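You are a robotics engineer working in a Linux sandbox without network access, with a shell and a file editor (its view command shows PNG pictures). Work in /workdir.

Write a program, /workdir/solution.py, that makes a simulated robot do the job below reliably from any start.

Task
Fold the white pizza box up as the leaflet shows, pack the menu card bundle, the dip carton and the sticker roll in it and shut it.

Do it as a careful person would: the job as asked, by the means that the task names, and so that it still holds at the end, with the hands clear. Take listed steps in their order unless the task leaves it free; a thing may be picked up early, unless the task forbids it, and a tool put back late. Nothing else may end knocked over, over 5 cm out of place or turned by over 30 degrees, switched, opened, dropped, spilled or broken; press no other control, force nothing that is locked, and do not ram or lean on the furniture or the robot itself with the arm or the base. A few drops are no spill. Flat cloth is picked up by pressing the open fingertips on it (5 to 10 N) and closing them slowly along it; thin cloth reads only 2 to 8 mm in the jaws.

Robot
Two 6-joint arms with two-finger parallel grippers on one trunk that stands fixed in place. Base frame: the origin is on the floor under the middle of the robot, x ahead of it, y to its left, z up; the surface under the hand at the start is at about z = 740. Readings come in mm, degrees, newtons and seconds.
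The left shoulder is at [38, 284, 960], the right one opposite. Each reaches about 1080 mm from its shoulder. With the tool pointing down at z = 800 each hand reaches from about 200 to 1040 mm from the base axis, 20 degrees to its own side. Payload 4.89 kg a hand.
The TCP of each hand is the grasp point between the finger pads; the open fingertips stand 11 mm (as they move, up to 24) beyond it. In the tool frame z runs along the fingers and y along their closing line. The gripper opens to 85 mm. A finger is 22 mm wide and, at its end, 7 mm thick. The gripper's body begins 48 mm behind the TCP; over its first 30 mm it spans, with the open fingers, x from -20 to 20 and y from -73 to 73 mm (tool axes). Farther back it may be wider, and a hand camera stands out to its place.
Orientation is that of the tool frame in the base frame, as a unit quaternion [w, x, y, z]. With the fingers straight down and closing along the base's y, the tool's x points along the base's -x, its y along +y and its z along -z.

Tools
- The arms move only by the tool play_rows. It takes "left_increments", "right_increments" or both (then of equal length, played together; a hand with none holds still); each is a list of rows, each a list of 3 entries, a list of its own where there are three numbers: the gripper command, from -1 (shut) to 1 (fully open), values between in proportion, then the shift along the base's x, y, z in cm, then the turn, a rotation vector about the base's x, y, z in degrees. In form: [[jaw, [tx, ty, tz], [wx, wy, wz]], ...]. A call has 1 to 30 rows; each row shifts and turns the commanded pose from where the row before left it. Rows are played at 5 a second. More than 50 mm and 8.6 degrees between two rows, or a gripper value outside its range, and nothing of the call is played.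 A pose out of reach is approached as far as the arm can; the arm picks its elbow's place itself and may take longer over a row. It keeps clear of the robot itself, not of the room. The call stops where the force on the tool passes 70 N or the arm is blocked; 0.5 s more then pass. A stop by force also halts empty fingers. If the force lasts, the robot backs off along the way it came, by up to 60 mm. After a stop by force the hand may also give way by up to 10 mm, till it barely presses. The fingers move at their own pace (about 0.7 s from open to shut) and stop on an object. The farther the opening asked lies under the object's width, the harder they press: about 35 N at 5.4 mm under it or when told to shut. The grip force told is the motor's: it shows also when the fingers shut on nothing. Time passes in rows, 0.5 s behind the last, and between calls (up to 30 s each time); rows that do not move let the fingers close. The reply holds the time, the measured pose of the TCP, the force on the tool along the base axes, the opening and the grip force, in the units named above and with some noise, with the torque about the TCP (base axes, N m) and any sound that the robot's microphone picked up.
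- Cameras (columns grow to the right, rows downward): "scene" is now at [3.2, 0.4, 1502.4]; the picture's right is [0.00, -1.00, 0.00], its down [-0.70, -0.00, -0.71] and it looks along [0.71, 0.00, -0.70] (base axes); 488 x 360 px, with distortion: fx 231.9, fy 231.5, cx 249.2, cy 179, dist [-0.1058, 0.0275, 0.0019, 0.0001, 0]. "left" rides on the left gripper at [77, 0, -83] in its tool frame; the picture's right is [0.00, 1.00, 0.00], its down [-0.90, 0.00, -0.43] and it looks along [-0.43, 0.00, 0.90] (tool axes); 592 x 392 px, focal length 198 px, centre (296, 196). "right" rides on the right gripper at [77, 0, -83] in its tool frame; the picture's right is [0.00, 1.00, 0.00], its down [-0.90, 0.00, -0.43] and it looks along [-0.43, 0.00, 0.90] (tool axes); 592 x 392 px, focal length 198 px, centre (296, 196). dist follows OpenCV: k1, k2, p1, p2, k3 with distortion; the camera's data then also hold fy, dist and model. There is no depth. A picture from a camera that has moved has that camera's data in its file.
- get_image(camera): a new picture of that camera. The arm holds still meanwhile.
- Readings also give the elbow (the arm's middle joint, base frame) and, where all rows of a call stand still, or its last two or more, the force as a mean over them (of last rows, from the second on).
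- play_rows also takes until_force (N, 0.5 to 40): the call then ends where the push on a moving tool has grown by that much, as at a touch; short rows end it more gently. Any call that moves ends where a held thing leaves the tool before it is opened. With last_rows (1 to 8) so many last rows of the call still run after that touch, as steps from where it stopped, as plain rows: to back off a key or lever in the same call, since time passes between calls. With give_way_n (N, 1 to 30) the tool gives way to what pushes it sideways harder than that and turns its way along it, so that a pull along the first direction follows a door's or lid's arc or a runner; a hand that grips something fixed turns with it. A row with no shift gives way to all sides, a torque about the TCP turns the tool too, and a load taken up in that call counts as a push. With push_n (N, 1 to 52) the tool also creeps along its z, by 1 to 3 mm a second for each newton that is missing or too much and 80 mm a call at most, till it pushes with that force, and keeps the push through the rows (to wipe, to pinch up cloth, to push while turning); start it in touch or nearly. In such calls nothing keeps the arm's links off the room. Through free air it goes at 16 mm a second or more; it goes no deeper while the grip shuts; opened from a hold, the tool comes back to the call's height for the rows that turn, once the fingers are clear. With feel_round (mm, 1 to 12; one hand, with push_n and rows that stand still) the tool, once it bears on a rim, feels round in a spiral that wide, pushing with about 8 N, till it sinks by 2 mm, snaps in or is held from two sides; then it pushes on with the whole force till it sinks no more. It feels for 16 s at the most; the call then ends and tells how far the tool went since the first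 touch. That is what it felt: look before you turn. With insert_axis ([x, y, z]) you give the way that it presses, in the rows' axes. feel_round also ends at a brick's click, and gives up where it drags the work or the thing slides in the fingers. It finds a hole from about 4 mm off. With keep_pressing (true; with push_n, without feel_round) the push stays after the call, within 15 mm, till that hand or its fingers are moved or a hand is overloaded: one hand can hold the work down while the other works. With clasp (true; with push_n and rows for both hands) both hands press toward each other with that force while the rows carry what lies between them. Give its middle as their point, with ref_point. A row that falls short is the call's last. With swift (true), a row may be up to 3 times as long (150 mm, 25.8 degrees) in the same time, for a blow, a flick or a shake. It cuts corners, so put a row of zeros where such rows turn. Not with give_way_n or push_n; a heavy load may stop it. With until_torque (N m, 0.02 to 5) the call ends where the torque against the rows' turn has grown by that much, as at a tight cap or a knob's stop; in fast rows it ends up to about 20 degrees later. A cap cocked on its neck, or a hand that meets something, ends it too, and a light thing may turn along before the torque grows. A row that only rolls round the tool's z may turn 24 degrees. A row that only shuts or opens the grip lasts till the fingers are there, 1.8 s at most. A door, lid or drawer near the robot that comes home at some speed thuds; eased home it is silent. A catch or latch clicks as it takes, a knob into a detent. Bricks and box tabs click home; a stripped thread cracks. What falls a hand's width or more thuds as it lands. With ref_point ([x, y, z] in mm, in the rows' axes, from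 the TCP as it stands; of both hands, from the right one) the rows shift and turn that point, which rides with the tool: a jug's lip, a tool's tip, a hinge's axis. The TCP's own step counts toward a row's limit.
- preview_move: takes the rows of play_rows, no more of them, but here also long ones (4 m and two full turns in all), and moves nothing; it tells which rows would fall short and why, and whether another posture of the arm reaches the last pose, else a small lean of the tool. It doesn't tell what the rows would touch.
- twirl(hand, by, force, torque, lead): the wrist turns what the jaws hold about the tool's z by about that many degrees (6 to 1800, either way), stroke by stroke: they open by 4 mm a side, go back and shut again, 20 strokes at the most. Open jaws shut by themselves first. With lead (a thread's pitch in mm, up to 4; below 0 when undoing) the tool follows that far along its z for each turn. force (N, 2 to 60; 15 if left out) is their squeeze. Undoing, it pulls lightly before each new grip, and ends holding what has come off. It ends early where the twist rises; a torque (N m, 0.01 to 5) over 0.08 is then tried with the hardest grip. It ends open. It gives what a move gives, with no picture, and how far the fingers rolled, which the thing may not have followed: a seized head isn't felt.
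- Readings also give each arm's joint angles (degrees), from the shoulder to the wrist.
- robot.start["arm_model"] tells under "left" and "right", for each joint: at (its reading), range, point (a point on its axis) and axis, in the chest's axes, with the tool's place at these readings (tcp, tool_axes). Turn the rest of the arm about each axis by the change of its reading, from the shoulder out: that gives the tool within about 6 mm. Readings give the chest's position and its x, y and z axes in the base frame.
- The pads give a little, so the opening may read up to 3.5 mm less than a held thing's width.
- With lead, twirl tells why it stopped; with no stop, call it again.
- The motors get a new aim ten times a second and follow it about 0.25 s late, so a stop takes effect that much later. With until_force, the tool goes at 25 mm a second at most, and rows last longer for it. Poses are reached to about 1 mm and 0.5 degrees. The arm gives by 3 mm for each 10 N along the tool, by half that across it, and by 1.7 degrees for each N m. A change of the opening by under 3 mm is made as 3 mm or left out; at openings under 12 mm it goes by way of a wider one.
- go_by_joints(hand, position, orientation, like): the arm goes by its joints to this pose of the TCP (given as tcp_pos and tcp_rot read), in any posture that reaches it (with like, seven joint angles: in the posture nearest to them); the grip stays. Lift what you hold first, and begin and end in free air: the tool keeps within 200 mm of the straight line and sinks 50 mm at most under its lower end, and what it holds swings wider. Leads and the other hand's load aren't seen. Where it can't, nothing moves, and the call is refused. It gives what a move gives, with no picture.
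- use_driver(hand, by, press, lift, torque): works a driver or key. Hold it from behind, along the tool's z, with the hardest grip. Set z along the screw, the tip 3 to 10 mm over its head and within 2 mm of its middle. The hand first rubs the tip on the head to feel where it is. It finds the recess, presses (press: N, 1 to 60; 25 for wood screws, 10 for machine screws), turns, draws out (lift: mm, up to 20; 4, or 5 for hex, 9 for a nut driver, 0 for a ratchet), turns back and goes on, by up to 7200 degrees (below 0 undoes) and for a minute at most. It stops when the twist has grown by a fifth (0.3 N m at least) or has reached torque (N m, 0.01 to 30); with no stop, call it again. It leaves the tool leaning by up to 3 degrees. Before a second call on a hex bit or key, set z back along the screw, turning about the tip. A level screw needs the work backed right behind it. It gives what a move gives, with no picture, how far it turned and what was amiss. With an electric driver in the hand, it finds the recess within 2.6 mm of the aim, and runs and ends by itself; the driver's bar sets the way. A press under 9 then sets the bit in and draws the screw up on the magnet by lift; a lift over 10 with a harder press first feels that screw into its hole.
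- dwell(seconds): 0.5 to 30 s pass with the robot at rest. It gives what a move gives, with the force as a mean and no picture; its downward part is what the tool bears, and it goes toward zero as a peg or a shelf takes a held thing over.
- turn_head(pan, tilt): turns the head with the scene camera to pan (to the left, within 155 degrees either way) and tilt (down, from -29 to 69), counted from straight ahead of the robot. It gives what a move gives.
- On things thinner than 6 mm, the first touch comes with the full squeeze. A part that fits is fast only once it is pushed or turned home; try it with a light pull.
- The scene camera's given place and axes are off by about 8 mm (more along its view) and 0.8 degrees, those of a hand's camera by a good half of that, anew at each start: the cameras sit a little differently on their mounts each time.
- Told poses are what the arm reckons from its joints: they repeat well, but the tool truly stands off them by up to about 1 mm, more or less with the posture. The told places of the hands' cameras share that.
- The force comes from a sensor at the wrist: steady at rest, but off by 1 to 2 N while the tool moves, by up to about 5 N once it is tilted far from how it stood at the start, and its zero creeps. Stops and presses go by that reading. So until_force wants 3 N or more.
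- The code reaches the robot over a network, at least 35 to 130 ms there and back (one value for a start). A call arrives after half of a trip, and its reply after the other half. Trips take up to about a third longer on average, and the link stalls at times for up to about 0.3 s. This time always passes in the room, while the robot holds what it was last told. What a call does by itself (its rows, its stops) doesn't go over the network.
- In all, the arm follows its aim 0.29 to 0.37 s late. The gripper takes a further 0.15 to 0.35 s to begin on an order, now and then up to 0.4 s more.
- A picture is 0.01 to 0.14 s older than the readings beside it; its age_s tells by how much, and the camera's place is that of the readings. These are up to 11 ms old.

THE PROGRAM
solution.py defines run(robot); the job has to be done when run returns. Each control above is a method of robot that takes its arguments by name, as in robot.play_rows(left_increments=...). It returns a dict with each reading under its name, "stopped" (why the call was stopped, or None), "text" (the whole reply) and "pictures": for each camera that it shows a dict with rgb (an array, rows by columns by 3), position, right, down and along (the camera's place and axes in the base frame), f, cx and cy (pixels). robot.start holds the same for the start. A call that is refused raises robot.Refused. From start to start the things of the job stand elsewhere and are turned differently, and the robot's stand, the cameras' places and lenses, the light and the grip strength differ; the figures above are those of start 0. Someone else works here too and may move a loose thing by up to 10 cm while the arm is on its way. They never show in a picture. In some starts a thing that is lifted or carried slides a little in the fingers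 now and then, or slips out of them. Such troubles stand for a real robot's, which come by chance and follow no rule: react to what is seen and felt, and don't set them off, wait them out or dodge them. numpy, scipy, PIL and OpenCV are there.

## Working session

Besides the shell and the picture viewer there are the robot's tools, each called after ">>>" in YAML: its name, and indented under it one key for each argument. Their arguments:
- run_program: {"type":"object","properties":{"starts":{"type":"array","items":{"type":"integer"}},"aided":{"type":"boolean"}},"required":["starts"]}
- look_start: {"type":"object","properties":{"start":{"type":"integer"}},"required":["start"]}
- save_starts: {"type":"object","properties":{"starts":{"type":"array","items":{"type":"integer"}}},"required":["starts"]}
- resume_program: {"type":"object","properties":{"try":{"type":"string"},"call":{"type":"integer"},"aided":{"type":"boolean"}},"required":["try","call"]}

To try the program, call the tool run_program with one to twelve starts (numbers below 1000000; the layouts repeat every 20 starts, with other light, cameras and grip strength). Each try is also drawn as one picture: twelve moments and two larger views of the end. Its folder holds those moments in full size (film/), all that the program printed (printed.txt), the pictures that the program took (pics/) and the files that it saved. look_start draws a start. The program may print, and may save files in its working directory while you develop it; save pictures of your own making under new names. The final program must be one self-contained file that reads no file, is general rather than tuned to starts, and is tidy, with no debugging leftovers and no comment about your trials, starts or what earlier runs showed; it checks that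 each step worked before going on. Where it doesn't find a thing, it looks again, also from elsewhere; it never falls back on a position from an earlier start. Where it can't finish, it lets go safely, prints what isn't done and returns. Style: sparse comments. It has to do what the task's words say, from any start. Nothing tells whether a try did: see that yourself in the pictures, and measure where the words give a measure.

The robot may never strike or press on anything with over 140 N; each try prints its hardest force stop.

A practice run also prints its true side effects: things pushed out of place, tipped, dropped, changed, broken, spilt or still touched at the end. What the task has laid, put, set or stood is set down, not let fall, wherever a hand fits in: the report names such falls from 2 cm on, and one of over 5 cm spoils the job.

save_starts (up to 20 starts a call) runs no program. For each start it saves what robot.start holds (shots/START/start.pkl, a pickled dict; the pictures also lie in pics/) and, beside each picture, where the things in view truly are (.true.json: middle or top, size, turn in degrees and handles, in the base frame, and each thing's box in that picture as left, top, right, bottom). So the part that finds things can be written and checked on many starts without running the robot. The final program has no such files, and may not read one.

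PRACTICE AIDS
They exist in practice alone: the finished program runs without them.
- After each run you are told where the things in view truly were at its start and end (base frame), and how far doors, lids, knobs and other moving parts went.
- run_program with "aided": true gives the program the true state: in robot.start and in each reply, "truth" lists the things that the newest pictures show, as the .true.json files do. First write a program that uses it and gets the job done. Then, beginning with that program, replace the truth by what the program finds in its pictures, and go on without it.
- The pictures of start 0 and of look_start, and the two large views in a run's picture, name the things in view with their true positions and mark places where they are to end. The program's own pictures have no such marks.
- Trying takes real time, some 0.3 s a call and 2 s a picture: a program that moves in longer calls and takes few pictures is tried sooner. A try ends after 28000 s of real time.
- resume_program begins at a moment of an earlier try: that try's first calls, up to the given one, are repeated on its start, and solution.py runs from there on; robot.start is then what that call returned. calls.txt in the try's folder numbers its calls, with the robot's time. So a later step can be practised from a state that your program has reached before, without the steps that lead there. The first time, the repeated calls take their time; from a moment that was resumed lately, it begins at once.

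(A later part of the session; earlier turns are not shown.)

View /workdir/tmp/m2.png

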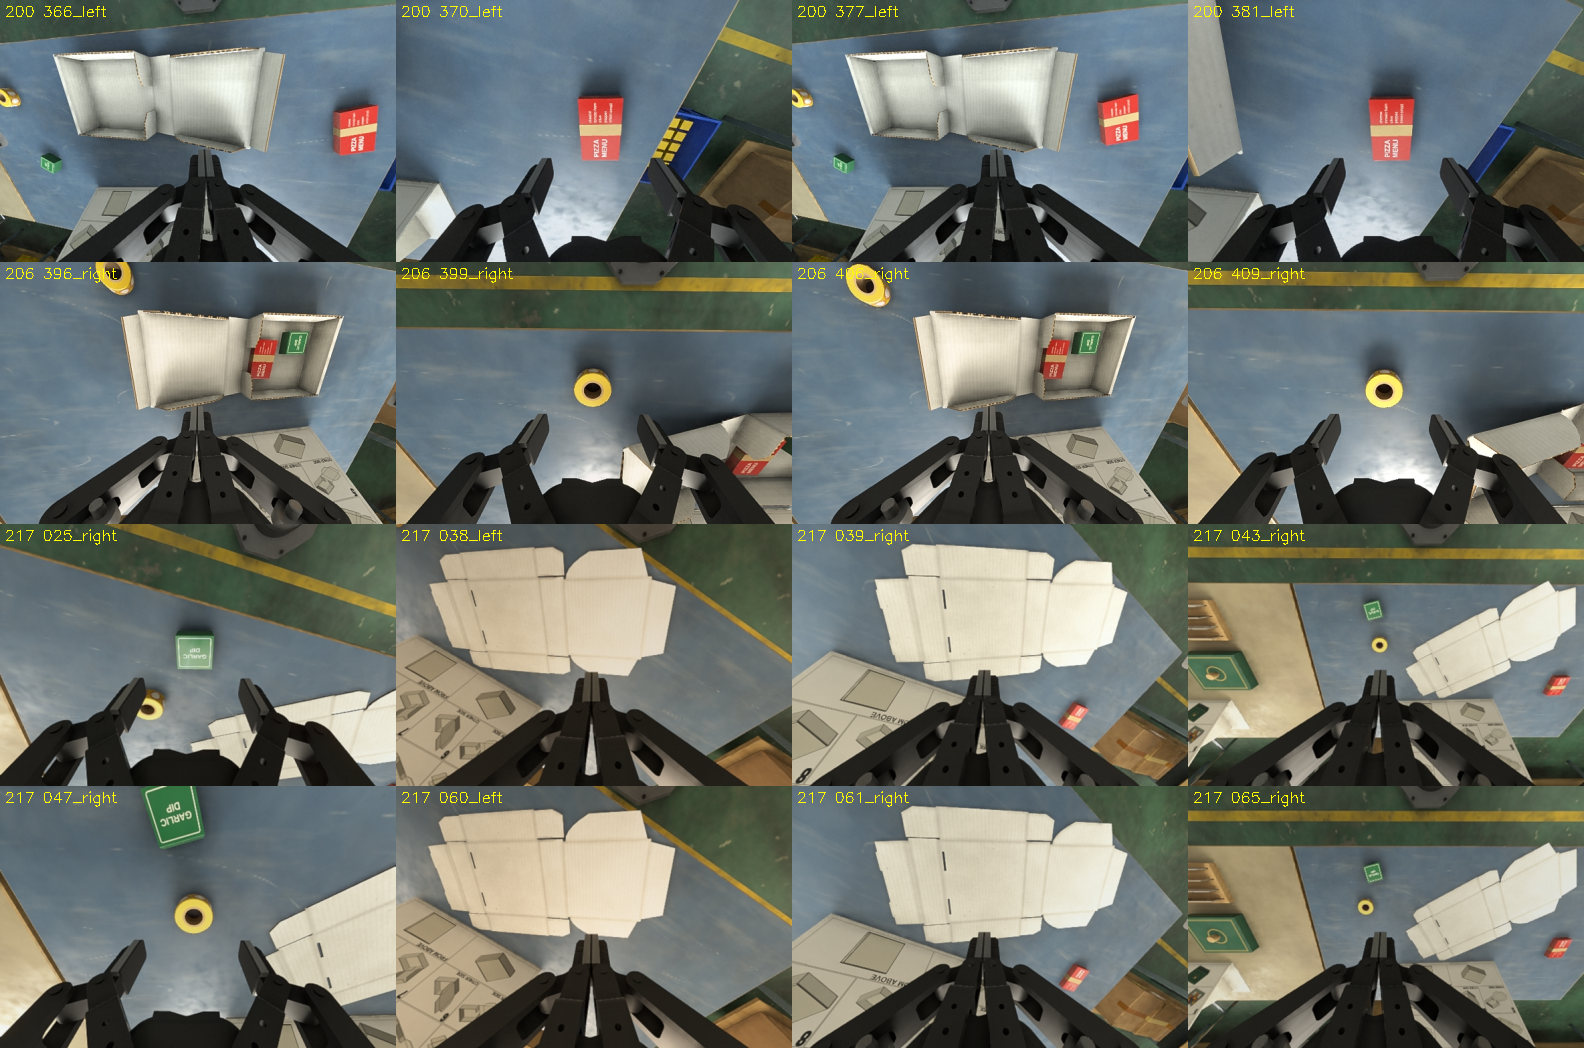

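```bash
cd /workdir && md5sum solution.py runs/075_start200/solution.py runs/076_start219/solution.py && grep -n "print(\|open(\|#" solution.py
```

```text
f1d00da7e754e02f4f649000452748e9  solution.py
f1d00da7e754e02f4f649000452748e9  runs/075_start200/solution.py
f1d00da7e754e02f4f649000452748e9  runs/076_start219/solution.py
151:            # A row that falls short ends the call as well, but is not told as a stop.
582:        # An outline can fit fairly well with one crease far out, so each is also tried from other angles.
693:        # The arm stretches outward as it bears down; drawing back keeps the card in place.
730:            # No table under the finger: it has to come in above the table's edge, yet below the card's top.
844:        # The outer finger stands the front wall up, the inner one lays the inner wall over.
974:        # Unless it catches, the lid springs back to about here.
1049:    # What the blank and the fingers take up of the table during the folding.
1321:        print("The box is folded, packed and shut.")
1325:        print(f"Stopped: {reason}. Not done: {', '.join(undone)}.")
```

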